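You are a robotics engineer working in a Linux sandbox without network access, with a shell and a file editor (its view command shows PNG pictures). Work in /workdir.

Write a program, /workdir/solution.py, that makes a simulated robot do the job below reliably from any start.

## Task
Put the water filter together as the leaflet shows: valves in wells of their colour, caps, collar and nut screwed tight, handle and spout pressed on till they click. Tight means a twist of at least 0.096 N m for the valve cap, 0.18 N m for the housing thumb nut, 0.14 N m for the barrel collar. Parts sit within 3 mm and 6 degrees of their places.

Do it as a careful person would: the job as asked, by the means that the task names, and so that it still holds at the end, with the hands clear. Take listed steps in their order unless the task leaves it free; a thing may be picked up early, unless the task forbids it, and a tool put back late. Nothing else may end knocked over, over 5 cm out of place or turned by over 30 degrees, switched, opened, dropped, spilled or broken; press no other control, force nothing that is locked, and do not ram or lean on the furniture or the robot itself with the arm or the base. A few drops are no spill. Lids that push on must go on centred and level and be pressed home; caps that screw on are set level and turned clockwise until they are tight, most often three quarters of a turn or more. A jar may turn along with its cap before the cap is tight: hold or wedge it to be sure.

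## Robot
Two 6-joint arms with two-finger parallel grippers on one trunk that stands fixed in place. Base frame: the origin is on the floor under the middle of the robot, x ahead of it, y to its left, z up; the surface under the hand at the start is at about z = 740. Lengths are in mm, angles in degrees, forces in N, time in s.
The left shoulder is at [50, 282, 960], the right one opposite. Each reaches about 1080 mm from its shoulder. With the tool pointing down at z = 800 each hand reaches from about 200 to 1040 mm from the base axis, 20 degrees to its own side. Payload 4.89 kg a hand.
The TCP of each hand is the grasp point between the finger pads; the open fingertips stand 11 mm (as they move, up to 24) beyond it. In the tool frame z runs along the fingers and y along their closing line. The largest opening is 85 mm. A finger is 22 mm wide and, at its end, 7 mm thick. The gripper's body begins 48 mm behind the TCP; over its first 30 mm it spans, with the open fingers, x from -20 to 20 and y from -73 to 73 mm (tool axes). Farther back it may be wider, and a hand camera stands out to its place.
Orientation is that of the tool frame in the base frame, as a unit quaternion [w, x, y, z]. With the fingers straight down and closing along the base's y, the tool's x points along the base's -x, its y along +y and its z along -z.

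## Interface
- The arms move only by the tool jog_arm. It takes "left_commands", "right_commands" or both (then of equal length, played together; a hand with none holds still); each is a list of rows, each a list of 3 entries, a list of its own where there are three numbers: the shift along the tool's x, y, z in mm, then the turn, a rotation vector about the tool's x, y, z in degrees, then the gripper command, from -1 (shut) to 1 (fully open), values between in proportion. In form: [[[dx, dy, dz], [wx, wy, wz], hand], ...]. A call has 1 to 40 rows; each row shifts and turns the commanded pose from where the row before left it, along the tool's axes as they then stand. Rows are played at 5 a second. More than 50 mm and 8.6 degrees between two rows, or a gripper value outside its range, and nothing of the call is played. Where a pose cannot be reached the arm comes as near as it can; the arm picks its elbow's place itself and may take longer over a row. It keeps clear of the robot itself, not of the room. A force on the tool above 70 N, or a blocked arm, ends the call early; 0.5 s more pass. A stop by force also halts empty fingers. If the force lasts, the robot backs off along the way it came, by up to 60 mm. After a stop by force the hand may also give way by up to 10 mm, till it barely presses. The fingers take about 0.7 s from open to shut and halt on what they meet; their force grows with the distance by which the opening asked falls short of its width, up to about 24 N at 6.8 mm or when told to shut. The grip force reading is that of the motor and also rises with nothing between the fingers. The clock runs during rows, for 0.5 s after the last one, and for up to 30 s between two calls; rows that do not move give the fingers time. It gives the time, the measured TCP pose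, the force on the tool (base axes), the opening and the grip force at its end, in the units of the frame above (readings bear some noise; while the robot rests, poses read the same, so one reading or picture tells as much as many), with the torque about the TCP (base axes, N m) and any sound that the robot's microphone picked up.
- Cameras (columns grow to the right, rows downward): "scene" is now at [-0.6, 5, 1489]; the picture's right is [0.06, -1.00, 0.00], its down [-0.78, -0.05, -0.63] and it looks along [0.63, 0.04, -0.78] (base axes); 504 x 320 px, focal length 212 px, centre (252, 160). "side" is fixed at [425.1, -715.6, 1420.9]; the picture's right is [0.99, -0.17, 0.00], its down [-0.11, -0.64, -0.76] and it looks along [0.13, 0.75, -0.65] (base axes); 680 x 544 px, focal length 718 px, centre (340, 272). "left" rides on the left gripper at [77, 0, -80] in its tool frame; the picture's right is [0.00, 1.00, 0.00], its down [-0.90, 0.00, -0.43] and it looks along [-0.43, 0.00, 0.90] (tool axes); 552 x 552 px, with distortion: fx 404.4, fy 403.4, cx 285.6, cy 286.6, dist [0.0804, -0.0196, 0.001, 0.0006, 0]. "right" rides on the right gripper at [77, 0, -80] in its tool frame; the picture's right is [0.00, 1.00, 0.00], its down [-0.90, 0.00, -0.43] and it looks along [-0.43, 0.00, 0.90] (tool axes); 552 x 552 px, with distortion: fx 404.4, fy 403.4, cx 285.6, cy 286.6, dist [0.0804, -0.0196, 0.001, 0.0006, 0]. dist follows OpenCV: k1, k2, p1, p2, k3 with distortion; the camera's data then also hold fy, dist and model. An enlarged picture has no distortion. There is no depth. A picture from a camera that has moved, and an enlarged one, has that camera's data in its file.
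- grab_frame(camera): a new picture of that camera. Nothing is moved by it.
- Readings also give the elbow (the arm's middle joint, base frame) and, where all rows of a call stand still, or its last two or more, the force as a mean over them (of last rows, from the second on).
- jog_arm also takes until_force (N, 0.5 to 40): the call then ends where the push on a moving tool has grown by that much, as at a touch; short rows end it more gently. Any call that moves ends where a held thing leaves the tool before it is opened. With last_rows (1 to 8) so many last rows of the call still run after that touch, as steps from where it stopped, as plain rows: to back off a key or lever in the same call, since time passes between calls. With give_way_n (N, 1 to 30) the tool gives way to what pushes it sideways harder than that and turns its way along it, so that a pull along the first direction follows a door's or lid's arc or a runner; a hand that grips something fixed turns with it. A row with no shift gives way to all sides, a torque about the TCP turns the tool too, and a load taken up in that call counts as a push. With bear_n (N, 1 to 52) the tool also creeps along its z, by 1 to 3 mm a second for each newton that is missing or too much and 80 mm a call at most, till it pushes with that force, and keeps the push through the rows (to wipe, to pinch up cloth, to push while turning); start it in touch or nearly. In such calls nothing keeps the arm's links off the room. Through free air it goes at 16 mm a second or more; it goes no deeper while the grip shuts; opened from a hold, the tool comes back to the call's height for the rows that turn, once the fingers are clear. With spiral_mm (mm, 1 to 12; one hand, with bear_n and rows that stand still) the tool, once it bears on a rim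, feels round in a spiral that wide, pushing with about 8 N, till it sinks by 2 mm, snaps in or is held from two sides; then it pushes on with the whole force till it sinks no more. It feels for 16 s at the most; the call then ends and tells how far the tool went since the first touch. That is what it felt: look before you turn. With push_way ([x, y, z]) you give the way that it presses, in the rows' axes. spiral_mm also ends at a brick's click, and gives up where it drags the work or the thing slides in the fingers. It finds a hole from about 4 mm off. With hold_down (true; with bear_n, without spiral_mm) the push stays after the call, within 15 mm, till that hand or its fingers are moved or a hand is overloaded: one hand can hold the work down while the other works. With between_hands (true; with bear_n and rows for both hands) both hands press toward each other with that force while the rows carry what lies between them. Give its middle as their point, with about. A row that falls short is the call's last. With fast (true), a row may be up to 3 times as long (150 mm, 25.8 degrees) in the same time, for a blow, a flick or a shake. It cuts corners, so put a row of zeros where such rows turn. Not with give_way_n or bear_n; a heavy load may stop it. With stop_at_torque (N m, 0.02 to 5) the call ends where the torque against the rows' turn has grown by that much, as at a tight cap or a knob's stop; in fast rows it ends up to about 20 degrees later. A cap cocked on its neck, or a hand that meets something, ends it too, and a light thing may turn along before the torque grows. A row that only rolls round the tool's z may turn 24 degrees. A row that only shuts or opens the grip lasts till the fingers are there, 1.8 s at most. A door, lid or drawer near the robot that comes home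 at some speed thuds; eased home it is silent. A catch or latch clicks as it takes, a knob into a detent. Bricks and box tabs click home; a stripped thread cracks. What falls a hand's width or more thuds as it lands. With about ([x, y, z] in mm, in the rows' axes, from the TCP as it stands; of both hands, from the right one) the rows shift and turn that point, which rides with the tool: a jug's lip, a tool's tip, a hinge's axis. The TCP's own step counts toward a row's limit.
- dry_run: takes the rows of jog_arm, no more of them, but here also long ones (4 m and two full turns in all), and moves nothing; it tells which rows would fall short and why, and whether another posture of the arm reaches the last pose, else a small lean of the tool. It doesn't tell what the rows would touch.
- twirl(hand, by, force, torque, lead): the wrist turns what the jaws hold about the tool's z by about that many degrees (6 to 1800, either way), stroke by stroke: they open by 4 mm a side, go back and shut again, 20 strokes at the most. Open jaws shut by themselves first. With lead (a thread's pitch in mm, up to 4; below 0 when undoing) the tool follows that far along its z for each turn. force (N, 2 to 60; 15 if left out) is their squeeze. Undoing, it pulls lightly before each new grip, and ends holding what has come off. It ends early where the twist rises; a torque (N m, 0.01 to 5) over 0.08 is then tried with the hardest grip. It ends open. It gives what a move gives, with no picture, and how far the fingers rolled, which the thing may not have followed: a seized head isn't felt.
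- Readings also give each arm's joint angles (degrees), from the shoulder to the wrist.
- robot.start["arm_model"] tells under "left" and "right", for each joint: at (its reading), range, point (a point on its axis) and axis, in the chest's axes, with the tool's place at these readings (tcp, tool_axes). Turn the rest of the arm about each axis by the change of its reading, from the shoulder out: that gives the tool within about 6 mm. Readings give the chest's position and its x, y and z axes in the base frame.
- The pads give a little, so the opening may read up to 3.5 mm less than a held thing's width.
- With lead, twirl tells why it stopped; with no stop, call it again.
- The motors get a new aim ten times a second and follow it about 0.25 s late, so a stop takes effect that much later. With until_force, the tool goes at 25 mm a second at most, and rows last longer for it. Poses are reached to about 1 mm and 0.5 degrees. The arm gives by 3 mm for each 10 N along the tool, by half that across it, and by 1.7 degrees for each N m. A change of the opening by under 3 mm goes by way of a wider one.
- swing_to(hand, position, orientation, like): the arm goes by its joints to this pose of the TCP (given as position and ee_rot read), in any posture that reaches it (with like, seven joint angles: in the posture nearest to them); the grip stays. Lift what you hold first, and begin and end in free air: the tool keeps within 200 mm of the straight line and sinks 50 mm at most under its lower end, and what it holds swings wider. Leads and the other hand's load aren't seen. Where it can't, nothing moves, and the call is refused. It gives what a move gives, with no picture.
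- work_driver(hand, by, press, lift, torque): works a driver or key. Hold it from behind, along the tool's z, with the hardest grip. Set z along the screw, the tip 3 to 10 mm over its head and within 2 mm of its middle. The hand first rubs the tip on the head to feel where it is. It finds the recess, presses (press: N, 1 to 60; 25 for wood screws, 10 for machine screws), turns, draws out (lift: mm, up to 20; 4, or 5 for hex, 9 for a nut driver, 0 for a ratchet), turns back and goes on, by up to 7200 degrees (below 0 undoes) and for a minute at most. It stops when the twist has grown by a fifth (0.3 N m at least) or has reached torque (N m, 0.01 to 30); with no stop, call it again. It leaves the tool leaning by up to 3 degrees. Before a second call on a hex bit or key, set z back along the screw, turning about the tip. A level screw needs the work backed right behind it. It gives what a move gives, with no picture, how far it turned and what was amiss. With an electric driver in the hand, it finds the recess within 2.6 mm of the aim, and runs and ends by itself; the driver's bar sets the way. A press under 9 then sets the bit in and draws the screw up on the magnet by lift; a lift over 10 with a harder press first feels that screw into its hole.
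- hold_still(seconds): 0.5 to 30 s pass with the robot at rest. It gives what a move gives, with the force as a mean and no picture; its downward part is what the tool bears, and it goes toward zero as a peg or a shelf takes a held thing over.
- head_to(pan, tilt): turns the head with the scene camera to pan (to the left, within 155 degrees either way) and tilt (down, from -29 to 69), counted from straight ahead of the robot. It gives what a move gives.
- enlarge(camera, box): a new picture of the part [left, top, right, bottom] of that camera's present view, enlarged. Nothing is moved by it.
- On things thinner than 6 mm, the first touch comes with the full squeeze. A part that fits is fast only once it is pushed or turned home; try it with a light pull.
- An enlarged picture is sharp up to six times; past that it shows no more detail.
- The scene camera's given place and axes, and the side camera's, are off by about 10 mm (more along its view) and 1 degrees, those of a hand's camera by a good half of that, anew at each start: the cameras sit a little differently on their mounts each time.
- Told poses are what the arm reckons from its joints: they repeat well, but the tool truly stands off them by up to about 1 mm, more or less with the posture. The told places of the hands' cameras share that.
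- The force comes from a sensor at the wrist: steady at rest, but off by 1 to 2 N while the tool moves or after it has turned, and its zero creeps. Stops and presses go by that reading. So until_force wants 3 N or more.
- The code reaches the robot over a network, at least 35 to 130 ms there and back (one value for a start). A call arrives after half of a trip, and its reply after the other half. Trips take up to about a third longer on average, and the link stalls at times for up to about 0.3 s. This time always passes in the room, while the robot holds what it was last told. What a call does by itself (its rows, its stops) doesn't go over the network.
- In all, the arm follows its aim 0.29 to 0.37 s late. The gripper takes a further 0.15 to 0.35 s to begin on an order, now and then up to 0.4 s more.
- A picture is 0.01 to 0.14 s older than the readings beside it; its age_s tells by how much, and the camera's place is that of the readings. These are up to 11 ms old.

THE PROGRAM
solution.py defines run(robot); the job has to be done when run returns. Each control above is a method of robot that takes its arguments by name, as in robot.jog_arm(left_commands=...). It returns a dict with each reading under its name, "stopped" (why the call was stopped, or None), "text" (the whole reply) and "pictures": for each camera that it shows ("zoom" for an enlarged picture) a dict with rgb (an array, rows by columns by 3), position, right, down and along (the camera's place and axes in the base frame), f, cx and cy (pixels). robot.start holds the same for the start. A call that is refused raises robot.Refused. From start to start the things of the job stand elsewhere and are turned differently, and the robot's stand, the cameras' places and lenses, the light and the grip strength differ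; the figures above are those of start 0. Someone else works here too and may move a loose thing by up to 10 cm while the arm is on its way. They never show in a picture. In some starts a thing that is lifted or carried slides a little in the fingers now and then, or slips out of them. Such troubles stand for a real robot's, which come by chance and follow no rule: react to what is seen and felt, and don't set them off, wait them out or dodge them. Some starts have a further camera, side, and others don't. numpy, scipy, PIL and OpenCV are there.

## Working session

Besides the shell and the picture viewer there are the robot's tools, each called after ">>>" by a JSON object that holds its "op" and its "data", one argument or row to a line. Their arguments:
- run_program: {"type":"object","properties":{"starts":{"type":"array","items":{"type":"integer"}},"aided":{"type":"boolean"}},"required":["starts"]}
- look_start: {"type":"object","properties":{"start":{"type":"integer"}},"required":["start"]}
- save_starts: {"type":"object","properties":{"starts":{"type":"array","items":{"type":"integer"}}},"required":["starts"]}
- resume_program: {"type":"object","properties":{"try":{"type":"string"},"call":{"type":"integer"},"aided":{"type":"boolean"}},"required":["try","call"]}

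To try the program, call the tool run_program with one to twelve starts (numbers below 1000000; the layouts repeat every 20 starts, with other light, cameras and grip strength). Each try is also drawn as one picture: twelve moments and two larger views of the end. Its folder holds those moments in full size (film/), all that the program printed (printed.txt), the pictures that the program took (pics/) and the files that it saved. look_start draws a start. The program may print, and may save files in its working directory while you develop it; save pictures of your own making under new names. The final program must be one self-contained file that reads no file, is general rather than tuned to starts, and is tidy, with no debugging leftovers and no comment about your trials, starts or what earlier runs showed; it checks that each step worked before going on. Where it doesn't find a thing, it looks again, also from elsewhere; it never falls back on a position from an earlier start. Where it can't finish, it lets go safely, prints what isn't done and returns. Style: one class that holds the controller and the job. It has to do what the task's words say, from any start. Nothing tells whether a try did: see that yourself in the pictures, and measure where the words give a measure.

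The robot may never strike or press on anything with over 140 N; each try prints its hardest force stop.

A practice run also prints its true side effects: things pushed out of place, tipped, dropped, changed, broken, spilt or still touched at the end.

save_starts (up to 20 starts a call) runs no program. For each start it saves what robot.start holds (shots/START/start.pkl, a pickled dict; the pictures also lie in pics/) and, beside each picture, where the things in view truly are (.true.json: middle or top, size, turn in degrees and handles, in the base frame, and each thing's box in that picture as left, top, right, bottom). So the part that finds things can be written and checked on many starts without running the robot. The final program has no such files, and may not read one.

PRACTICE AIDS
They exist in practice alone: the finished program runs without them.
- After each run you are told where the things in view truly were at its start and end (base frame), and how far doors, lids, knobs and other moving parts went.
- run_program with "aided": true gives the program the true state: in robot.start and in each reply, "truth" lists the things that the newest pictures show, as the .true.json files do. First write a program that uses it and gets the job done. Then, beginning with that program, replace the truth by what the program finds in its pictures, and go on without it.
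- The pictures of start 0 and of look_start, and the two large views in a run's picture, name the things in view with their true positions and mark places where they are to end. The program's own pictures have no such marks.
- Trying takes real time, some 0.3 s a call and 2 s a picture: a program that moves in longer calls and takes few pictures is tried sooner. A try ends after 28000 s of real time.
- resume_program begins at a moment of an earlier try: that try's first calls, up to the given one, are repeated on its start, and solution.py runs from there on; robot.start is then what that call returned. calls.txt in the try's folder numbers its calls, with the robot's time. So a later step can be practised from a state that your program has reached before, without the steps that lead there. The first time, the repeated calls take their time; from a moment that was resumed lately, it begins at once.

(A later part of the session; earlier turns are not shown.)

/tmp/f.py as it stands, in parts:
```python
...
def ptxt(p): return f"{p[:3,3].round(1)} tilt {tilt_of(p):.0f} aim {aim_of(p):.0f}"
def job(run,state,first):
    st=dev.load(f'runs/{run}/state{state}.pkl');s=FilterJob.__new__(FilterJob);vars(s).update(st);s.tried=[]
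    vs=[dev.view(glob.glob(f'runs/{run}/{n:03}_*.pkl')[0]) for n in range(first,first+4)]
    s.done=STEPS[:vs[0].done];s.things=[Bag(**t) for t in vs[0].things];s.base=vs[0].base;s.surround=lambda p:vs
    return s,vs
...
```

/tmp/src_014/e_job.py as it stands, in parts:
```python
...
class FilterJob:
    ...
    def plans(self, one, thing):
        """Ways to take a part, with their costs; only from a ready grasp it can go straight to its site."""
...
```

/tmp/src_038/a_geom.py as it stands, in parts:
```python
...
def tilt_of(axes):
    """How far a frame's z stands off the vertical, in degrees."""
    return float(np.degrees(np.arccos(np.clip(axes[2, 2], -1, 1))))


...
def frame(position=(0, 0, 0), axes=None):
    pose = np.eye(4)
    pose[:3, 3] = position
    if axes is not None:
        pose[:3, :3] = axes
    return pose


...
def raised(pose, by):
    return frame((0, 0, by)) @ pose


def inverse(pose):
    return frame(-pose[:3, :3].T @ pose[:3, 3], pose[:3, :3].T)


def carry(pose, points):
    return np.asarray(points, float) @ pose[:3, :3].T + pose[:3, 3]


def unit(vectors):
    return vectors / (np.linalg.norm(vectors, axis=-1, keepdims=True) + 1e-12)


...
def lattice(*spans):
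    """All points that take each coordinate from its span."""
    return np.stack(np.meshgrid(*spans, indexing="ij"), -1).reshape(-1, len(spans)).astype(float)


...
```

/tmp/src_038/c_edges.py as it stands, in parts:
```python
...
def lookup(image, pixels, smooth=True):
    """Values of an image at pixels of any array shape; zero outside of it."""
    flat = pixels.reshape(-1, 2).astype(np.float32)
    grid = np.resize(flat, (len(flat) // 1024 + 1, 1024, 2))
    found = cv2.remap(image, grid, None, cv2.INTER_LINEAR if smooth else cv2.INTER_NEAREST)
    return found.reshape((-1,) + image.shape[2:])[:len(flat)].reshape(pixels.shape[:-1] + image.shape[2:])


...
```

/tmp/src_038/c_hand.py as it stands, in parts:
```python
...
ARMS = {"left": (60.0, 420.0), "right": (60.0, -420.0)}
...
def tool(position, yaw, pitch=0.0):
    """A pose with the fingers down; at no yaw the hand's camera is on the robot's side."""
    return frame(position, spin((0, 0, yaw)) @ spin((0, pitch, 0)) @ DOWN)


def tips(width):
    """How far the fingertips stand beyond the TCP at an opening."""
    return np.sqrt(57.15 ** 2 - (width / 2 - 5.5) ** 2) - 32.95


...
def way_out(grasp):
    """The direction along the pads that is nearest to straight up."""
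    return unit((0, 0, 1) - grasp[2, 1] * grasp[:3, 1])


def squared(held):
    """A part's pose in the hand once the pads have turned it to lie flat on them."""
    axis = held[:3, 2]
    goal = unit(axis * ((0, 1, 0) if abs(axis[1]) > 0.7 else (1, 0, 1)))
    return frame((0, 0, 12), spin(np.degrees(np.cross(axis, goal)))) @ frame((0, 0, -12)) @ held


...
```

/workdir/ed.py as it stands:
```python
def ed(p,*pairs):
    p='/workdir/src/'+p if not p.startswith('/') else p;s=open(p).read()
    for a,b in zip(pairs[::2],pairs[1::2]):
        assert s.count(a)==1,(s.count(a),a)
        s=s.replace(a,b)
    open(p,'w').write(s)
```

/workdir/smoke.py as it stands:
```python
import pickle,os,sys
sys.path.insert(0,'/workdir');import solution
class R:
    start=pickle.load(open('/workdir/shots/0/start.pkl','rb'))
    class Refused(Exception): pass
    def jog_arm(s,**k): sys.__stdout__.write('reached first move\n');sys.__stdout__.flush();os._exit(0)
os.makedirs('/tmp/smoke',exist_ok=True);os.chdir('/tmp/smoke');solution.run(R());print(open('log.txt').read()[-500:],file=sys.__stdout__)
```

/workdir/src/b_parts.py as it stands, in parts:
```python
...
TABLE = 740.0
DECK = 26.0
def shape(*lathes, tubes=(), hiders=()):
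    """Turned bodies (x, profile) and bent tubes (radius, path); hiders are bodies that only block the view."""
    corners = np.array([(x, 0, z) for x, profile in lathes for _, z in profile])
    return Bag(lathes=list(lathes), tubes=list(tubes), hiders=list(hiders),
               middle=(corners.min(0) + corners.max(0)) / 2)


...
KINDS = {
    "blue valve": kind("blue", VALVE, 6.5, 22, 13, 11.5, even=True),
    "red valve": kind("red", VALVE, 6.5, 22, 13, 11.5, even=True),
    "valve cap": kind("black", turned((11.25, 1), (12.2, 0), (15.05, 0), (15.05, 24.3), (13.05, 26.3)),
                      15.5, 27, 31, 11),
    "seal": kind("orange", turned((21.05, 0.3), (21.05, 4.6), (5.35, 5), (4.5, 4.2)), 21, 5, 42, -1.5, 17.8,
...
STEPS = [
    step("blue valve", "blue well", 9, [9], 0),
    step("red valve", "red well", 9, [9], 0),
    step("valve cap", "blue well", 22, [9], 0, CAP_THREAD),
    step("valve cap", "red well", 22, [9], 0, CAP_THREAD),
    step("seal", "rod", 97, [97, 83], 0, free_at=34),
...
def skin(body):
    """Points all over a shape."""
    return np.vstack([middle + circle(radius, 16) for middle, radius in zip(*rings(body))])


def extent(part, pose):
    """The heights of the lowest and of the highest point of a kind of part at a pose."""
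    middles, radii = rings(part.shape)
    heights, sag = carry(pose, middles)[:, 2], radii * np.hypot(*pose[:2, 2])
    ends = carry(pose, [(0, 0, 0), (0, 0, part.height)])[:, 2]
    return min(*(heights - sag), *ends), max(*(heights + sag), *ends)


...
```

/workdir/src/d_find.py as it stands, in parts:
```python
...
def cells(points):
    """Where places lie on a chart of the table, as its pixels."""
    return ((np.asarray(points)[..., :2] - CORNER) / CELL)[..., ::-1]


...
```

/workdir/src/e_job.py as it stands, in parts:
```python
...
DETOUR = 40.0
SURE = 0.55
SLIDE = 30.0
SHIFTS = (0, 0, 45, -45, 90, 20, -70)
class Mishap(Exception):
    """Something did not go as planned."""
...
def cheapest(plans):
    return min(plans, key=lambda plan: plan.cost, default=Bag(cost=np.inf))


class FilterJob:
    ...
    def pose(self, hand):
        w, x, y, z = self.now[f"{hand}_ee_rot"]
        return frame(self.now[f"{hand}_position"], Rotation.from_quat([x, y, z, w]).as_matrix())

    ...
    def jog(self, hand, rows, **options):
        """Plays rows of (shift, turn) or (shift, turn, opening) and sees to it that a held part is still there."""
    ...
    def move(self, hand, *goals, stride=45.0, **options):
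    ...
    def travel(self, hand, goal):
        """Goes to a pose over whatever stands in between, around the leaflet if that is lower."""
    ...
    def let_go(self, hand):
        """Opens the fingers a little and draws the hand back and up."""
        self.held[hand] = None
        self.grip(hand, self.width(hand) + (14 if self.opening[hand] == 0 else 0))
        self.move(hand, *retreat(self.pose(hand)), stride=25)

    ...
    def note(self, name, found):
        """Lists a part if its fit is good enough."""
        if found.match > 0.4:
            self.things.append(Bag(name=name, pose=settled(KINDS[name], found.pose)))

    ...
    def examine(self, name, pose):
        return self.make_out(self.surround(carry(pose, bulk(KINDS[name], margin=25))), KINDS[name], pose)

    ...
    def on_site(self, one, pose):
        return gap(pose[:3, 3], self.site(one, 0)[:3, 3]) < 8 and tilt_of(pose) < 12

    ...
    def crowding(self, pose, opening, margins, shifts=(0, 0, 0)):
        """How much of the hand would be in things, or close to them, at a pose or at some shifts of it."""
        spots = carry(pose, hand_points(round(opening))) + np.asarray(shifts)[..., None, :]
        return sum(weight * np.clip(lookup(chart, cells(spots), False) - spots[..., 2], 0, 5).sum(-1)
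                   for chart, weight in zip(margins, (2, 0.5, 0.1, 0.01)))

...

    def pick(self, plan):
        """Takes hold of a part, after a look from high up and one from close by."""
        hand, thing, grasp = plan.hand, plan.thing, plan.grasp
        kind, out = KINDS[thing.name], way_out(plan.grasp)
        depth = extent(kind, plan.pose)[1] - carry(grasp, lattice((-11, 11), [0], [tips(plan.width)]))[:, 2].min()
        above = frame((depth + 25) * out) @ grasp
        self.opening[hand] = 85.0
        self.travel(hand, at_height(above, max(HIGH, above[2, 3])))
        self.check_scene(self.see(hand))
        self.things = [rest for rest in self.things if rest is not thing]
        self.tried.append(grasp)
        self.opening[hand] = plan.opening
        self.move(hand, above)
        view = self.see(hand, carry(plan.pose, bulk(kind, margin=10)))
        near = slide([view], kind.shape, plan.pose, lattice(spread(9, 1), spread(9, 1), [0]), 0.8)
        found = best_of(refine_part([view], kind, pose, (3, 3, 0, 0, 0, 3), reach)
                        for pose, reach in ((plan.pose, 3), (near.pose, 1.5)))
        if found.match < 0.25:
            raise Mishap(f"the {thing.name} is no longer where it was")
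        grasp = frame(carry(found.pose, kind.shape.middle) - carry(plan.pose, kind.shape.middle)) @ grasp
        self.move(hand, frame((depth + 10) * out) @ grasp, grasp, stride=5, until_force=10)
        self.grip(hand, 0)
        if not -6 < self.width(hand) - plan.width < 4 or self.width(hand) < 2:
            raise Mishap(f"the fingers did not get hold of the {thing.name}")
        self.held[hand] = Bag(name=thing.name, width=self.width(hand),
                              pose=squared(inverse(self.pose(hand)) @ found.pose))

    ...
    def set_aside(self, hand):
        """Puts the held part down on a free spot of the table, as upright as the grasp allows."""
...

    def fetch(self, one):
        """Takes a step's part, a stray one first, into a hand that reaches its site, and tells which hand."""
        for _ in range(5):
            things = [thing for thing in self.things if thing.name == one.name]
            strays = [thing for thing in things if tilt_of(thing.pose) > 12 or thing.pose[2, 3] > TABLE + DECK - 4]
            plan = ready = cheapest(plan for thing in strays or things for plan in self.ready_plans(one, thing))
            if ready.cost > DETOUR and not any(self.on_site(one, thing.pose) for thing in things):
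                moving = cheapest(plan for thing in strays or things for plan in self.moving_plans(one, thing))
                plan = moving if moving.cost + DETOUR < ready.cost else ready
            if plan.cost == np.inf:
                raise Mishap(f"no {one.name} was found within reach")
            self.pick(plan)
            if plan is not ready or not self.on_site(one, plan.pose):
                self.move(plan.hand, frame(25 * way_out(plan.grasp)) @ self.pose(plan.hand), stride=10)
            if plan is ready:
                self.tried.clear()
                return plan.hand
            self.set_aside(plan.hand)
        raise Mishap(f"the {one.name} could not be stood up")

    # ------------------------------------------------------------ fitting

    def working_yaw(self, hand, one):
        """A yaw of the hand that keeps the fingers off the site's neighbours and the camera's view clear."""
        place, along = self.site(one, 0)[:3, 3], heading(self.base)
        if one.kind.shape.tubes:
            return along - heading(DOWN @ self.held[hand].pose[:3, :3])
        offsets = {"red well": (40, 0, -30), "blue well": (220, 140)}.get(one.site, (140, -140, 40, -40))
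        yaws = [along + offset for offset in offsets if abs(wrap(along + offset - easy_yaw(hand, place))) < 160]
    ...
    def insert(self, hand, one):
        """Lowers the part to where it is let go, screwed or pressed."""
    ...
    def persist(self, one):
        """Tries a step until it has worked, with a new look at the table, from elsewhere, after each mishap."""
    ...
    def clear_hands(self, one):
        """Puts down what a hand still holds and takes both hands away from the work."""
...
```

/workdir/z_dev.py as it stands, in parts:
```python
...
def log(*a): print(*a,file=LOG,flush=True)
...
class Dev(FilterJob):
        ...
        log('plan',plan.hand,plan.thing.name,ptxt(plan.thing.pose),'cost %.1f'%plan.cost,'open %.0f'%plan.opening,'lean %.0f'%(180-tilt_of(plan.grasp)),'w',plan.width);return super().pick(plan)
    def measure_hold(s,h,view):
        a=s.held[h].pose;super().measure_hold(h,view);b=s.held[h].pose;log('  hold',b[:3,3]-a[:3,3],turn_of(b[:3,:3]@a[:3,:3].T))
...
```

```bash
cd /workdir && python - <<'E'
from ed import ed
s=open('src/e_job.py').read()
a=s.index('    def fetch(self, one):');b=s.index('    # ------------------------------------------------------------ fitting')
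ed('e_job.py',
s[a:b],
'''    def drag(self, plan):
        """Draws a part out of a corner in which the fingers cannot get round it."""
        hand, thing, way = plan.hand, plan.thing, frame(DRAG * lean_of(plan.grasp))
        self.opening[hand] = 0.0
        self.travel(hand, raised(plan.grasp, 40))
        self.things = [rest for rest in self.things if rest is not thing]
        self.tried.append(plan.grasp)
        self.jog(hand, [(-2 * plan.grasp[2, :3], (0, 0, 0))] * 25, until_force=4)
        self.move(hand, way @ self.pose(hand), stride=3, until_force=10)
        self.let_go(hand)
        self.note(thing.name, self.examine(thing.name, way @ thing.pose))

    def choose(self, one):
        """The best plan for a step's part, a stray one first, and its purpose: to fit, to move or to drag it."""
        things = [thing for thing in self.things if thing.name == one.name]
        strays = [thing for thing in things if tilt_of(thing.pose) > 12 or thing.pose[2, 3] > TABLE + DECK - 4]

        def best(plans):
            return cheapest(plan for thing in strays or things for plan in plans(one, thing))

        ready = best(self.ready_plans)
        if ready.cost < DETOUR or any(self.on_site(one, thing.pose) for thing in things):
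            return ready, "fit"
        moving = best(self.moving_plans)
        if moving.cost > DETOUR * (1 if self.tried else 2):
            dragging = best(self.dragging_plans)
            if dragging.cost < min(ready.cost, moving.cost):
                return dragging, "drag"
        return (moving, "move") if moving.cost + DETOUR < ready.cost else (ready, "fit")

    def fetch(self, one):
        """Takes a step's part into a hand that reaches its site, and tells which hand."""
        for _ in range(6):
            plan, purpose = self.choose(one)
            if plan.cost == np.inf:
                raise Mishap(f"no {one.name} was found within reach")
            if purpose == "drag":
                self.drag(plan)
                continue
            self.pick(plan)
            if purpose == "move" or not self.on_site(one, plan.pose):
                self.move(plan.hand, frame(25 * way_out(plan.grasp)) @ self.pose(plan.hand), stride=10)
            if purpose == "fit":
                self.tried.clear()
                return plan.hand
            self.set_aside(plan.hand)
        raise Mishap(f"the {one.name} could not be stood up")

''',
'''    def pick(self, plan):''',
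'''    def dragging_plans(self, one, thing):
        """Plans to set the shut fingertips on a part and to draw it to the side to which the hand leans."""
        kind, margins = one.kind, self.margins(without=thing)
        top = (*carry(thing.pose, kind.shape.middle)[:2], extent(kind, thing.pose)[1])
        for yaw, pitch in lattice(range(0, 360, 15), (-35, -20, 20, 35)):
            touch = tool(top, yaw, pitch) @ frame((np.sign(pitch) * (11 - 0.3 * kind.radius), 0, -tips(0)))
            way = np.outer(np.linspace(0, DRAG, 5), lean_of(touch))
            spots = carry(thing.pose, skin(kind.shape)) + way[1:, None]
            blocked = (lookup(margins[0], cells(spots), False) > spots[..., 2] + 2).mean()
            cost = self.crowding(touch, 0, margins, way).max() + 300 * blocked
            yield from self.plan(one, thing, thing.pose, touch, 0, 0, cost, margins)

    def pick(self, plan):''',
'''SURE = 0.55
''','''DRAG = 45.0
SURE = 0.55
''',
'''        """Lists a part if its fit is good enough."""
        if found.match > 0.4:
''','''        """Lists a part if its fit is good enough and does not lie inside the table."""
        if found.match > 0.4 and extent(KINDS[name], found.pose)[0] > TABLE - 6:
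''')
ed('c_hand.py','''def squared(held):''','''def lean_of(pose):
    """The level direction toward which a hand leans."""
    return unit(pose[:3, 2] * (-1, -1, 0))


def squared(held):''')
ed('/workdir/z_dev.py','''    def measure_hold(s,h,view):''','''    def drag(s,plan):
        log('plan DRAG',plan.hand,plan.thing.name,ptxt(plan.thing.pose),'cost %.1f'%plan.cost,'lean %.0f'%(180-tilt_of(plan.grasp)),lean_of(plan.grasp));return super().drag(plan)
    def measure_hold(s,h,view):''')
E
cat > mkres.py <<'E'
# mkres.py run state [steps]: writes z_res.py, which goes on from a saved state
import sys,zlib,base64
b=base64.b85encode(zlib.compress(open(f'runs/{sys.argv[1]}/state{sys.argv[2]}.pkl','rb').read()))
open('z_res.py','w').write(f'''
import zlib,base64
STATE={b!r}
class Res(Exp):
    install=Dev.install
    def __init__(s,robot):
        robot.start['pictures']={{x:robot.grab_frame(camera=x)['pictures'][x] for x in ARMS}};super().__init__(robot)
        vars(s).update(pickle.loads(zlib.decompress(base64.b85decode(STATE))));s.done=STEPS[:s.done];s.truths=[]
    def work(s):
        for one in STEPS[len(s.done):][:{int(sys.argv[3]) if len(sys.argv)>3 else 1}]:
            ok=s.persist(one);print(one.name,ok)
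            if not ok: break
            s.done.append(one)
        s.clear_hands(one)
JOB=Res
''')
E
awk 'length>120' src/*.py; ./build.sh; cat > /tmp/g.py <<'E'
import sys;sys.path.insert(0,'/tmp')
from f import *
s,vs=job('038_start314',536,130);s.tried=[np.eye(4)]
t=time.time();p,why=s.choose(STEPS[9]);print(why,p.cost,p.hand,lean_of(p.grasp)@s.base[:3,:3],180-tilt_of(p.grasp),p.grasp[2,0],time.time()-t,carry(inverse(s.base),p.thing.pose[:3,3]))
E
python /tmp/g.py; python mkres.py 038_start314 536 && ./build.sh z_dev.py z_exp.py z_res.py
```

```text
reached first move
drag 23.394234245122522 right [-0.09  1.   -0.  ] 35.0 -0.573576436351046 6.973475217819214 [24.85 20.38 26.  ]Traceback (most recent call last):
  File "/workdir/smoke.py", line 7, in <module>
    os.makedirs('/tmp/smoke',exist_ok=True);os.chdir('/tmp/smoke');solution.run(R());print(open('log.txt').read()[-500:],file=sys.__stdout__)
                                                                   ~~~~~~~~~~~~^^^^^
  File "/workdir/solution.py", line 1739, in run
    job=JOB(robot)
  File "/workdir/solution.py", line 1789, in __init__
    robot.start['pictures']={x:robot.grab_frame(camera=x)['pictures'][x] for x in ARMS};super().__init__(robot)
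                               ^^^^^^^^^^^^^^^^
AttributeError: 'R' object has no attribute 'grab_frame'
```

>>> {"op": "resume_program", "data": {
  "try": "038_start314",
  "call": 536,
  "aided": true
}}

```text
start 314: the program ran to its end; ended at 1616 s after 209 calls; force stops 0; side effects: none; picture: runs/039_start314/film.png
truly, at the start (base frame, mm): filter base middle [521.0, -88.0, 801.0], turned 115.0 degrees; red valve middle [434.0, 218.0, 751.0], turned 87.0 degrees; blue valve middle [354.0, 151.0, 751.0], turned 55.0 degrees; seal middle [375.0, -184.0, 760.0], turned -95.0 degrees; seal middle [369.0, -254.0, 760.0], turned -95.0 degrees; carbon core middle [311.0, -92.0, 775.0], turned 168.0 degrees; ceramic element middle [549.0, -321.0, 775.0], turned 175.0 degrees; filter housing middle [462.0, -355.0, 782.0], turned -69.0 degrees; piston middle [561.0, 150.0, 806.0], turned -113.0 degrees; valve cap middle [511.0, 350.0, 753.0], turned -25.0 degrees; valve cap middle [677.0, 116.0, 753.0], turned -118.0 degrees; housing thumb nut middle [390.0, -366.0, 747.0], turned 11.0 degrees; barrel collar middle [627.0, 249.0, 748.0], turned 24.0 degrees; pump handle middle [466.0, 131.0, 756.0], turned 71.0 degrees; spout middle [306.0, 181.0, 771.0], turned -74.0 degrees; seal rest middle [372.0, -219.0, 753.0], turned -95.0 degrees
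truly, at the end (base frame, mm): filter base middle [521.0, -89.0, 801.0], turned 115.0 degrees; red valve middle [567.0, -191.0, 777.0], turned 59.0 degrees; blue valve middle [518.0, -82.0, 777.0], turned 39.0 degrees; seal middle [491.0, -24.0, 843.0], turned 73.0 degrees; seal middle [492.0, -23.0, 768.0], turned -131.0 degrees; carbon core middle [491.0, -24.0, 806.0], turned 50.0 degrees; ceramic element middle [491.0, -24.0, 806.0], turned 150.0 degrees; filter housing middle [491.0, -24.0, 808.0], turned -85.0 degrees; piston middle [561.0, 150.0, 806.0], turned -113.0 degrees; valve cap middle [518.0, -82.0, 780.0], turned -61.0 degrees; valve cap middle [568.0, -191.0, 780.0], turned 46.0 degrees; housing thumb nut middle [487.0, -70.0, 773.0], turned -18.0 degrees; barrel collar middle [627.0, 249.0, 748.0], turned 24.0 degrees; pump handle middle [466.0, 131.0, 756.0], turned 71.0 degrees; spout middle [306.0, 181.0, 771.0], turned -74.0 degrees; seal rest middle [372.0, -219.0, 753.0], turned -95.0 degrees
housing thumb nut: the right hand did not get to its place (stopped in row 9 (right hand): the force on the tool changed by as much as was asked; the commanded pose now lies on the row's line, as far along as the tool got)
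housing thumb nut: the right hand did not get to its place (stopped in row 8 (right hand): the force on the tool changed by as much as was asked; the commanded pose now lies on the row's line, as far along as the tool got)
housing thumb nut: the right hand did not get to its place (stopped in row 7 (right hand): the force on the tool changed by as much as was asked; the commanded pose now lies on the row's line, as far along as the tool got)
housing thumb nut: the right hand did not get to its place (stopped in row 8 (right hand): the force on the tool changed by as much as was asked; the commanded pose now lies on the row's line, as far along as the tool got)
housing thumb nut False
done 9 1615.9
```

```bash
cd /workdir; grep -E "MISHAP|plan |examined|TRUTH sweep|drag|Error|RESULT" runs/039_start314/log.txt | cut -c1-190
```

```text
plan right housing thumb nut [488.4 -67.6 766. ] tilt 0 aim 34 head -0 cost 50.5 open 45 lean 30 w 29.0
MISHAP the right hand did not get to its place (stopped in row 9 (right hand): the force on the tool changed by as much as was asked; the commanded pose now lies on the row's line, as far al
TRUTH sweep {(488.0, -68.0, 773.0, -17.0, 0)}
plan DRAG right housing thumb nut [488.4 -67.9 766. ] tilt 0 aim -98 head -0 cost 22.2 lean 35 [-0.87 -0.5  -0.  ]
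#592 1224.6 r move<travel<drag 13 [482.1 -72.4 844.1]  F [0.5, 2.4, -3.9] T [-0.1, -0.2, -0.1] w 0.0 16.0 j6 -5.4 
#593 1229.6 r drag<drag<fetch 25 [482.3 -72.4 806.5]  F [0.6, 0.0, 1.0] T [-0.01, -0.01, 0.02] w 0.0 16.3 j6 -5.4 stopped in row 22 (right hand): the force on the tool changed by as much as 
#594 1234.0 r move<drag<drag 18 [443.6 -95.3 806.4]  F [0.1, 0.0, -0.2] T [0.02, 0.03, -0.01] w 0.0 16.1 j6 -6.2 
#595 1235.3 r grip<let_go<drag 1 [443.7 -95.3 806.4]  F [0.2, 0.2, -0.4] T [0.01, 0.02, -0.02] w 14.1 0.1 j6 -6.2 
#596 1237.9 r move<let_go<drag 9 [ 420.8 -108.2  965.3]  F [-0.1, 0.3, -0.7] T [-0.02, -0.06, -0.02] w 14.1 0.1 j6 -6.6 
examined True [487.9 -68.4 765.6] tilt 0 aim 171 head -0 m 0.72
plan DRAG right housing thumb nut [487.9 -68.4 766. ] tilt 0 aim 171 head -0 cost 18.2 lean 35 [-0.71 -0.71 -0.  ]
#605 1265.6 r move<travel<drag 22 [482.2 -74.3 844.6]  F [-1.1, -2.2, 3.8] T [0.05, 0.1, -0.02] w 0.0 16.9 j6 157.1 
#606 1270.7 r drag<drag<fetch 25 [482.3 -73.7 806.7]  F [0.1, 0.4, 1.5] T [-0.07, 0.02, -0.06] w 0.0 11.9 j6 157.2 stopped in row 22 (right hand): the force on the tool changed by as much as
#607 1275.1 r move<drag<drag 18 [ 451.2 -105.6  806.3]  F [0.1, 0.0, -0.8] T [0.03, -0.03, 0.02] w 0.0 17.0 j6 154.1 
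#608 1276.5 r grip<let_go<drag 1 [ 451.2 -105.6  806.3]  F [0.4, 0.3, -0.8] T [-0.01, -0.01, 0.01] w 14.1 0.1 j6 154.1 
#609 1279.1 r move<let_go<drag 9 [ 432.5 -124.1  965.4]  F [0.6, 0.1, -0.8] T [0.04, 0.01, 0.02] w 14.1 0.1 j6 151.9 
examined True [487.6 -68.5 765.5] tilt 1 aim 169 head -52 m 0.64
plan DRAG right housing thumb nut [487.4 -68.5 766. ] tilt 0 aim 169 head -52 cost 22.3 lean 35 [-0.5  -0.87 -0.  ]
#618 1312.0 r move<travel<drag 11 [483.2 -75.6 844.8]  F [0.8, 1.3, -4.5] T [0.14, -0.08, 0.17] w 0.0 17.5 j6 -40.5 
#619 1317.1 r drag<drag<fetch 25 [483.9 -75.3 806.6]  F [0.3, 0.3, 0.4] T [0.06, -0.02, 0.0] w 0.0 11.9 j6 -40.5 stopped in row 23 (right hand): the force on the tool changed by as much as w
#620 1321.5 r move<drag<drag 18 [ 461.2 -113.2  806.1]  F [0.4, 0.2, -0.5] T [0.02, 0.02, -0.01] w 0.0 17.4 j6 -45.6 
#621 1323.1 r grip<let_go<drag 1 [ 461.2 -113.2  806.1]  F [0.5, 0.2, -0.6] T [0.02, 0.03, 0.0] w 14.1 0.0 j6 -45.6 
#622 1325.7 r move<let_go<drag 9 [ 448.4 -136.6  965. ]  F [0.1, 0.0, -0.3] T [0.01, -0.03, -0.02] w 14.1 0.0 j6 -49.3 
examined True [487.  -69.4 765.6] tilt 1 aim -115 head 0 m 0.75
plan DRAG right housing thumb nut [487.  -69.5 766. ] tilt 0 aim -115 head 0 cost 38.4 lean 20 [-0.26 -0.97 -0.  ]
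#631 1353.4 r move<travel<drag 20 [486.3 -71.  845.5]  F [-0.3, -1.0, 5.0] T [-0.07, -0.02, -0.17] w 0.0 17.6 j6 124.4 
#632 1358.4 r drag<drag<fetch 25 [486.4 -71.  807. ]  F [0.4, 0.4, 0.4] T [0.01, 0.04, 0.01] w 0.0 17.8 j6 124.4 stopped in row 22 (right hand): the force on the tool changed by as much as w
#633 1362.8 r move<drag<drag 18 [ 474.8 -114.2  807.3]  F [-0.3, 0.5, -0.2] T [-0.04, -0.04, -0.03] w 0.0 17.3 j6 119.3 
#634 1364.2 r grip<let_go<drag 1 [ 474.7 -114.2  807.3]  F [-0.1, 0.4, 0.1] T [-0.04, -0.02, -0.01] w 14.1 0.0 j6 119.3 
#635 1366.8 r move<let_go<drag 9 [ 470.3 -128.7  965.4]  F [0.0, -0.2, -0.4] T [0.05, -0.02, -0.02] w 14.1 0.2 j6 117.5 
examined True [487.  -69.6 765.8] tilt 0 aim 149 head 0 m 0.74
plan right housing thumb nut [486.9 -69.5 766. ] tilt 0 aim 149 head 0 cost 55.2 open 45 lean 30 w 29.0
MISHAP the right hand did not get to its place (stopped in row 8 (right hand): the force on the tool changed by as much as was asked; the commanded pose now lies on the row's line, as far al
TRUTH sweep {(487.0, -70.0, 773.0, -17.0, 0)}
plan right housing thumb nut [487.2 -69.8 766. ] tilt 0 aim 106 head 0 cost 53.7 open 37 lean 10 w 29.0
MISHAP the right hand did not get to its place (stopped in row 7 (right hand): the force on the tool changed by as much as was asked; the commanded pose now lies on the row's line, as far al
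TRUTH sweep {(487.0, -70.0, 773.0, -17.0, 0)}
plan DRAG right housing thumb nut [487.2 -69.7 766. ] tilt 0 aim 71 head -0 cost 70.3 lean 35 [-0.97 -0.26 -0.  ]
#710 1517.3 r move<travel<drag 8 [479.2 -71.4 844.7]  F [0.7, -0.7, -0.4] T [0.08, 0.04, 0.13] w 0.0 16.8 j6 -168.4 
#711 1522.4 r drag<drag<fetch 25 [479.1 -71.2 806.8]  F [1.1, 0.4, 0.4] T [0.0, 0.02, 0.03] w 0.0 16.6 j6 -168.4 stopped in row 22 (right hand): the force on the tool changed by as much as w
#712 1526.8 r move<drag<drag 18 [436.3 -82.8 806.7]  F [-0.2, -0.4, 0.0] T [0.06, 0.01, -0.01] w 0.0 17.0 j6 -166.9 
#713 1528.2 r grip<let_go<drag 1 [436.3 -82.8 806.7]  F [-0.2, -0.2, -0.1] T [0.05, -0.01, -0.02] w 14.1 0.1 j6 -166.9 
#714 1530.8 r move<let_go<drag 9 [410.8 -90.  964.6]  F [-0.1, 0.0, -0.5] T [0.02, -0.04, -0.01] w 14.1 0.1 j6 -166.0 
examined True [486.8 -69.5 766.3] tilt 1 aim 179 head 0 m 0.70
plan DRAG right housing thumb nut [486.6 -69.5 766. ] tilt 0 aim 179 head 0 cost 75.2 lean 35 [-0.71 -0.71 -0.  ]
#723 1564.2 r move<travel<drag 22 [481.2 -75.3 843.9]  F [-2.2, -0.2, 4.2] T [-0.2, 0.02, -0.34] w 0.0 17.6 j6 157.1 
#724 1569.3 r drag<drag<fetch 25 [481.3 -75.4 806.6]  F [0.7, 0.7, 1.0] T [-0.09, 0.06, -0.02] w 0.0 11.8 j6 157.1 stopped in row 22 (right hand): the force on the tool changed by as much as
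#725 1573.7 r move<drag<drag 18 [ 449.9 -107.1  806.8]  F [-0.1, 0.0, -0.2] T [0.03, -0.03, -0.01] w 0.0 17.8 j6 154.1 
#726 1575.0 r grip<let_go<drag 1 [ 449.9 -107.   806.8]  F [-0.4, 0.1, -0.2] T [0.01, -0.06, -0.02] w 14.1 0.0 j6 154.7 
#727 1577.6 r move<let_go<drag 9 [ 430.5 -124.9  964.8]  F [-0.1, 0.0, -0.3] T [0.01, -0.04, -0.01] w 14.1 0.1 j6 152.6 
examined True [486.8 -69.8 765.7] tilt 2 aim -120 head -0 m 0.67
plan right housing thumb nut [486.7 -70.1 766. ] tilt 0 aim -120 head -0 cost 61.2 open 45 lean 20 w 29.0
MISHAP the right hand did not get to its place (stopped in row 8 (right hand): the force on the tool changed by as much as was asked; the commanded pose now lies on the row's line, as far al
```

```bash
cd /workdir && python - <<'E'
from ed import ed
ed('e_job.py',
'''        self.jog(hand, [(-2 * plan.grasp[2, :3], (0, 0, 0))] * 25, until_force=4)
''','''        down = (-2 * plan.grasp[2, :3], (0, 0, 0))
        self.jog(hand, [down] * 25, until_force=4)
        self.jog(hand, [down])
''','stride=3, until_force=10)','stride=3, until_force=12)')
E
./build.sh && ./build.sh z_dev.py z_exp.py z_res.py 2>&1 | tail -1
```

```text
reached first move
AttributeError: 'R' object has no attribute 'grab_frame'
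```

>>> {"op": "resume_program", "data": {
  "try": "038_start314",
  "call": 536,
  "aided": true
}}

```text
start 314: the program ran to its end; ended at 2058 s after 586 calls; force stops 0; side effects: none; picture: runs/040_start314/film.png
truly, at the start (base frame, mm): filter base middle [521.0, -88.0, 801.0], turned 115.0 degrees; red valve middle [434.0, 218.0, 751.0], turned 87.0 degrees; blue valve middle [354.0, 151.0, 751.0], turned 55.0 degrees; seal middle [375.0, -184.0, 760.0], turned -95.0 degrees; seal middle [369.0, -254.0, 760.0], turned -95.0 degrees; carbon core middle [311.0, -92.0, 775.0], turned 168.0 degrees; ceramic element middle [549.0, -321.0, 775.0], turned 175.0 degrees; filter housing middle [462.0, -355.0, 782.0], turned -69.0 degrees; piston middle [561.0, 150.0, 806.0], turned -113.0 degrees; valve cap middle [511.0, 350.0, 753.0], turned -25.0 degrees; valve cap middle [677.0, 116.0, 753.0], turned -118.0 degrees; housing thumb nut middle [390.0, -366.0, 747.0], turned 11.0 degrees; barrel collar middle [627.0, 249.0, 748.0], turned 24.0 degrees; pump handle middle [466.0, 131.0, 756.0], turned 71.0 degrees; spout middle [306.0, 181.0, 771.0], turned -74.0 degrees; seal rest middle [372.0, -219.0, 753.0], turned -95.0 degrees
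truly, at the end (base frame, mm): filter base middle [516.0, -94.0, 801.0], turned 112.0 degrees; seal middle [489.0, -28.0, 843.0], turned 41.0 degrees; filter housing middle [489.0, -28.0, 808.0], turned -118.0 degrees; piston middle [561.0, 150.0, 806.0], turned -113.0 degrees; valve cap middle [513.0, -87.0, 780.0], turned -62.0 degrees; valve cap middle [559.0, -198.0, 780.0], turned 44.0 degrees; housing thumb nut middle [488.0, -28.0, 857.0], turned -91.0 degrees; barrel collar middle [627.0, 249.0, 748.0], turned 24.0 degrees; pump handle middle [466.0, 131.0, 756.0], turned 71.0 degrees; spout middle [306.0, 181.0, 771.0], turned -74.0 degrees; seal rest middle [372.0, -219.0, 753.0], turned -95.0 degrees
housing thumb nut: the right hand did not get to its place (stopped in row 9 (right hand): the force on the tool changed by as much as was asked; the commanded pose now lies on the row's line, as far along as the tool got)
housing thumb nut: the right hand did not get to its place (stopped in row 9 (right hand): the force on the tool changed by as much as was asked; the commanded pose now lies on the row's line, as far along as the tool got)
housing thumb nut: the housing thumb nut slipped out of the fingers
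housing thumb nut True
done 10 2058.4
```

```bash
cd /workdir && grep -E "MISHAP|plan |examined|TRUTH sweep|drag" runs/040_start314/log.txt | cut -c1-190 | head -60; wc -l src/*.py; awk 'length>120' src/[a-e]*.py | head
```

```text
plan right housing thumb nut [488.4 -67.6 766. ] tilt 0 aim 34 head -0 cost 50.5 open 45 lean 30 w 29.0
MISHAP the right hand did not get to its place (stopped in row 9 (right hand): the force on the tool changed by as much as was asked; the commanded pose now lies on the row's line, as far al
TRUTH sweep {(488.0, -68.0, 773.0, -17.0, 0)}
plan DRAG right housing thumb nut [488.5 -67.9 766. ] tilt 0 aim 87 head -0 cost 22.3 lean 35 [-0.87 -0.5  -0.  ]
#592 1221.4 r move<travel<drag 13 [481.2 -72.4 844.1]  F [0.4, 2.5, -4.3] T [-0.13, -0.25, -0.07] w 0.0 16.6 j6 -5.5 
#593 1226.5 r drag<drag<fetch 25 [481.9 -72.3 806.7]  F [0.6, 0.4, 0.6] T [0.0, 0.04, -0.01] w 0.0 15.5 j6 -5.5 stopped in row 22 (right hand): the force on the tool changed by as much as wa
#594 1227.5 r drag<drag<fetch 1 [481.8 -72.3 806.6]  F [0.0, -0.2, 4.9] T [0.03, 0.04, 0.01] w 0.0 11.8 j6 -5.5 
#595 1231.9 r move<drag<drag 18 [443.4 -94.8 804.6]  F [-0.1, 0.1, 0.2] T [-0.02, 0.0, -0.04] w 0.0 16.0 j6 -6.2 
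#596 1233.3 r grip<let_go<drag 1 [443.4 -94.8 804.6]  F [-0.2, 0.1, 0.0] T [-0.02, -0.03, -0.04] w 14.1 0.0 j6 -6.2 
#597 1235.9 r move<let_go<drag 9 [ 419.3 -108.5  965.1]  F [-0.3, -0.2, -0.2] T [0.02, -0.07, -0.03] w 14.1 0.1 j6 -6.7 
examined True [489.  -67.4 765.5] tilt 0 aim 113 head -0 m 0.70
plan DRAG right housing thumb nut [489.  -67.4 766. ] tilt 0 aim 113 head -0 cost 24.4 lean 35 [-0.5  -0.87 -0.  ]
#606 1260.9 r move<travel<drag 11 [484.5 -74.3 844.9]  F [-0.4, -0.2, -0.2] T [0.03, -0.07, 0.03] w 0.0 17.2 j6 -40.5 
#607 1266.0 r drag<drag<fetch 25 [484.5 -74.  806.7]  F [0.0, -0.4, -0.1] T [0.09, -0.02, 0.02] w 0.0 16.8 j6 -40.4 stopped in row 22 (right hand): the force on the tool changed by as much a
#608 1267.0 r drag<drag<fetch 1 [484.4 -74.  806.6]  F [-0.8, -0.6, 4.5] T [0.11, -0.02, 0.01] w 0.0 11.9 j6 -40.4 
#609 1271.4 r move<drag<drag 18 [ 461.9 -112.7  804.8]  F [0.0, 0.5, 0.2] T [-0.06, 0.0, -0.03] w 0.0 17.1 j6 -45.5 
#610 1272.8 r grip<let_go<drag 1 [ 461.9 -112.7  804.8]  F [0.0, 0.5, 0.2] T [-0.05, -0.01, -0.04] w 14.1 0.1 j6 -45.5 
#611 1275.4 r move<let_go<drag 9 [ 448.6 -135.1  965.3]  F [0.1, 0.3, -0.5] T [-0.03, -0.03, -0.04] w 14.1 0.1 j6 -49.1 
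examined True [487.8 -67.5 765.9] tilt 0 aim -138 head 0 m 0.73
plan DRAG left housing thumb nut [487.8 -67.5 766. ] tilt 0 aim -138 head 0 cost 23.1 lean 35 [-0.87 -0.5  -0.  ]
#621 1307.4 l move<travel<drag 20 [480.6 -71.7 844.2]  F [7.2, 8.4, 12.7] T [-1.58, 1.68, -0.4] w 0.0 13.2 j6 -102.5 
#622 1312.4 l drag<drag<fetch 25 [480.5 -71.6 806.8]  F [-0.7, -0.3, 0.4] T [0.04, -0.14, -0.03] w 0.0 13.0 j6 -102.5 stopped in row 22 (left hand): the force on the tool changed by as much 
#623 1313.4 l drag<drag<fetch 1 [480.5 -71.7 806.8]  F [-1.8, 1.0, 4.9] T [0.03, -0.15, -0.06] w 0.0 11.6 j6 -102.4 
#624 1317.8 l move<drag<drag 18 [442.  -93.6 804.7]  F [0.8, 0.6, -0.5] T [-0.04, 0.07, 0.0] w 0.0 13.0 j6 -97.6 
#625 1319.2 l grip<let_go<drag 1 [442.  -93.5 804.7]  F [1.1, 0.4, -0.5] T [-0.02, 0.11, 0.03] w 14.1 0.1 j6 -97.6 
#626 1321.8 l move<let_go<drag 9 [ 419.3 -107.1  965.1]  F [1.3, 0.3, -0.7] T [0.0, 0.11, 0.03] w 14.1 0.0 j6 -94.7 
examined True [489.6 -67.  766. ] tilt 2 aim -135 head -0 m 0.73
plan DRAG right housing thumb nut [489.5 -67.1 766. ] tilt 0 aim -135 head -0 cost 25.5 lean 35 [-0.5  -0.87 -0.  ]
#636 1358.1 r move<travel<drag 21 [485.1 -74.1 844.4]  F [-0.5, -1.1, 5.1] T [-0.23, 0.13, -0.15] w 0.0 16.7 j6 139.6 
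#637 1363.1 r drag<drag<fetch 25 [485.4 -74.4 806.6]  F [0.4, 0.0, 0.9] T [-0.01, 0.01, -0.02] w 0.0 12.5 j6 139.6 stopped in row 22 (right hand): the force on the tool changed by as much as
#638 1364.1 r drag<drag<fetch 1 [485.3 -74.4 806.5]  F [-0.3, 0.1, 5.4] T [0.0, 0.02, -0.02] w 0.0 12.5 j6 139.6 
#639 1368.5 r move<drag<drag 18 [ 462.2 -112.5  804.6]  F [0.3, 0.0, 0.1] T [-0.05, 0.04, 0.02] w 0.0 16.5 j6 134.6 
#640 1369.9 r grip<let_go<drag 1 [ 462.1 -112.5  804.6]  F [0.4, -0.2, -0.4] T [0.01, 0.03, 0.03] w 14.1 0.1 j6 134.6 
#641 1372.5 r move<let_go<drag 9 [ 448.7 -135.5  965.3]  F [-0.1, -0.3, -0.9] T [0.1, -0.05, 0.01] w 14.1 0.1 j6 131.0 
examined True [489.2 -66.1 765.5] tilt 0 aim -137 head -0 m 0.74
plan right housing thumb nut [489.1 -66.2 766. ] tilt 0 aim -137 head -0 cost 46.3 open 45 lean 30 w 29.0
MISHAP the right hand did not get to its place (stopped in row 9 (right hand): the force on the tool changed by as much as was asked; the commanded pose now lies on the row's line, as far al
TRUTH sweep {(489.0, -66.0, 773.0, -13.0, 0)}
plan right housing thumb nut [489.5 -66.6 766. ] tilt 0 aim 104 head -0 cost 66.4 open 45 lean 20 w 29.0
MISHAP the housing thumb nut slipped out of the fingers
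TRUTH sweep {(489.0, -69.0, 773.0, -27.0, 0)}
plan right housing thumb nut [489.5 -69.3 766. ] tilt 0 aim 111 head -0 cost 82.2 open 45 lean 20 w 29.0
plan left housing thumb nut [392.9 239.6 740. ] tilt 0 aim -16 head 38 cost 6.2 open 46 lean 0 w 30
   86 src/a_geom.py
  159 src/b_parts.py
  221 src/c_edges.py
  207 src/c_hand.py
  218 src/d_find.py
  789 src/e_job.py
 1680 total
```

```bash
cd /workdir && cat runs/040_start314/printed.txt | cut -c1-250 | tail -20; cat build.sh
```

```text
housing thumb nut: the right hand did not get to its place (stopped in row 9 (right hand): the force on the tool changed by as much as was asked; the commanded pose now lies on the row's line, as far along as the tool got)
housing thumb nut: the right hand did not get to its place (stopped in row 9 (right hand): the force on the tool changed by as much as was asked; the commanded pose now lies on the row's line, as far along as the tool got)
housing thumb nut: the housing thumb nut slipped out of the fingers
housing thumb nut True
done 10 2058.4
#!/bin/sh
# build.sh [extra files]: solution.py = src/*.py + extras
cd /workdir && cat src/*.py "$@" > solution.py && python smoke.py
```

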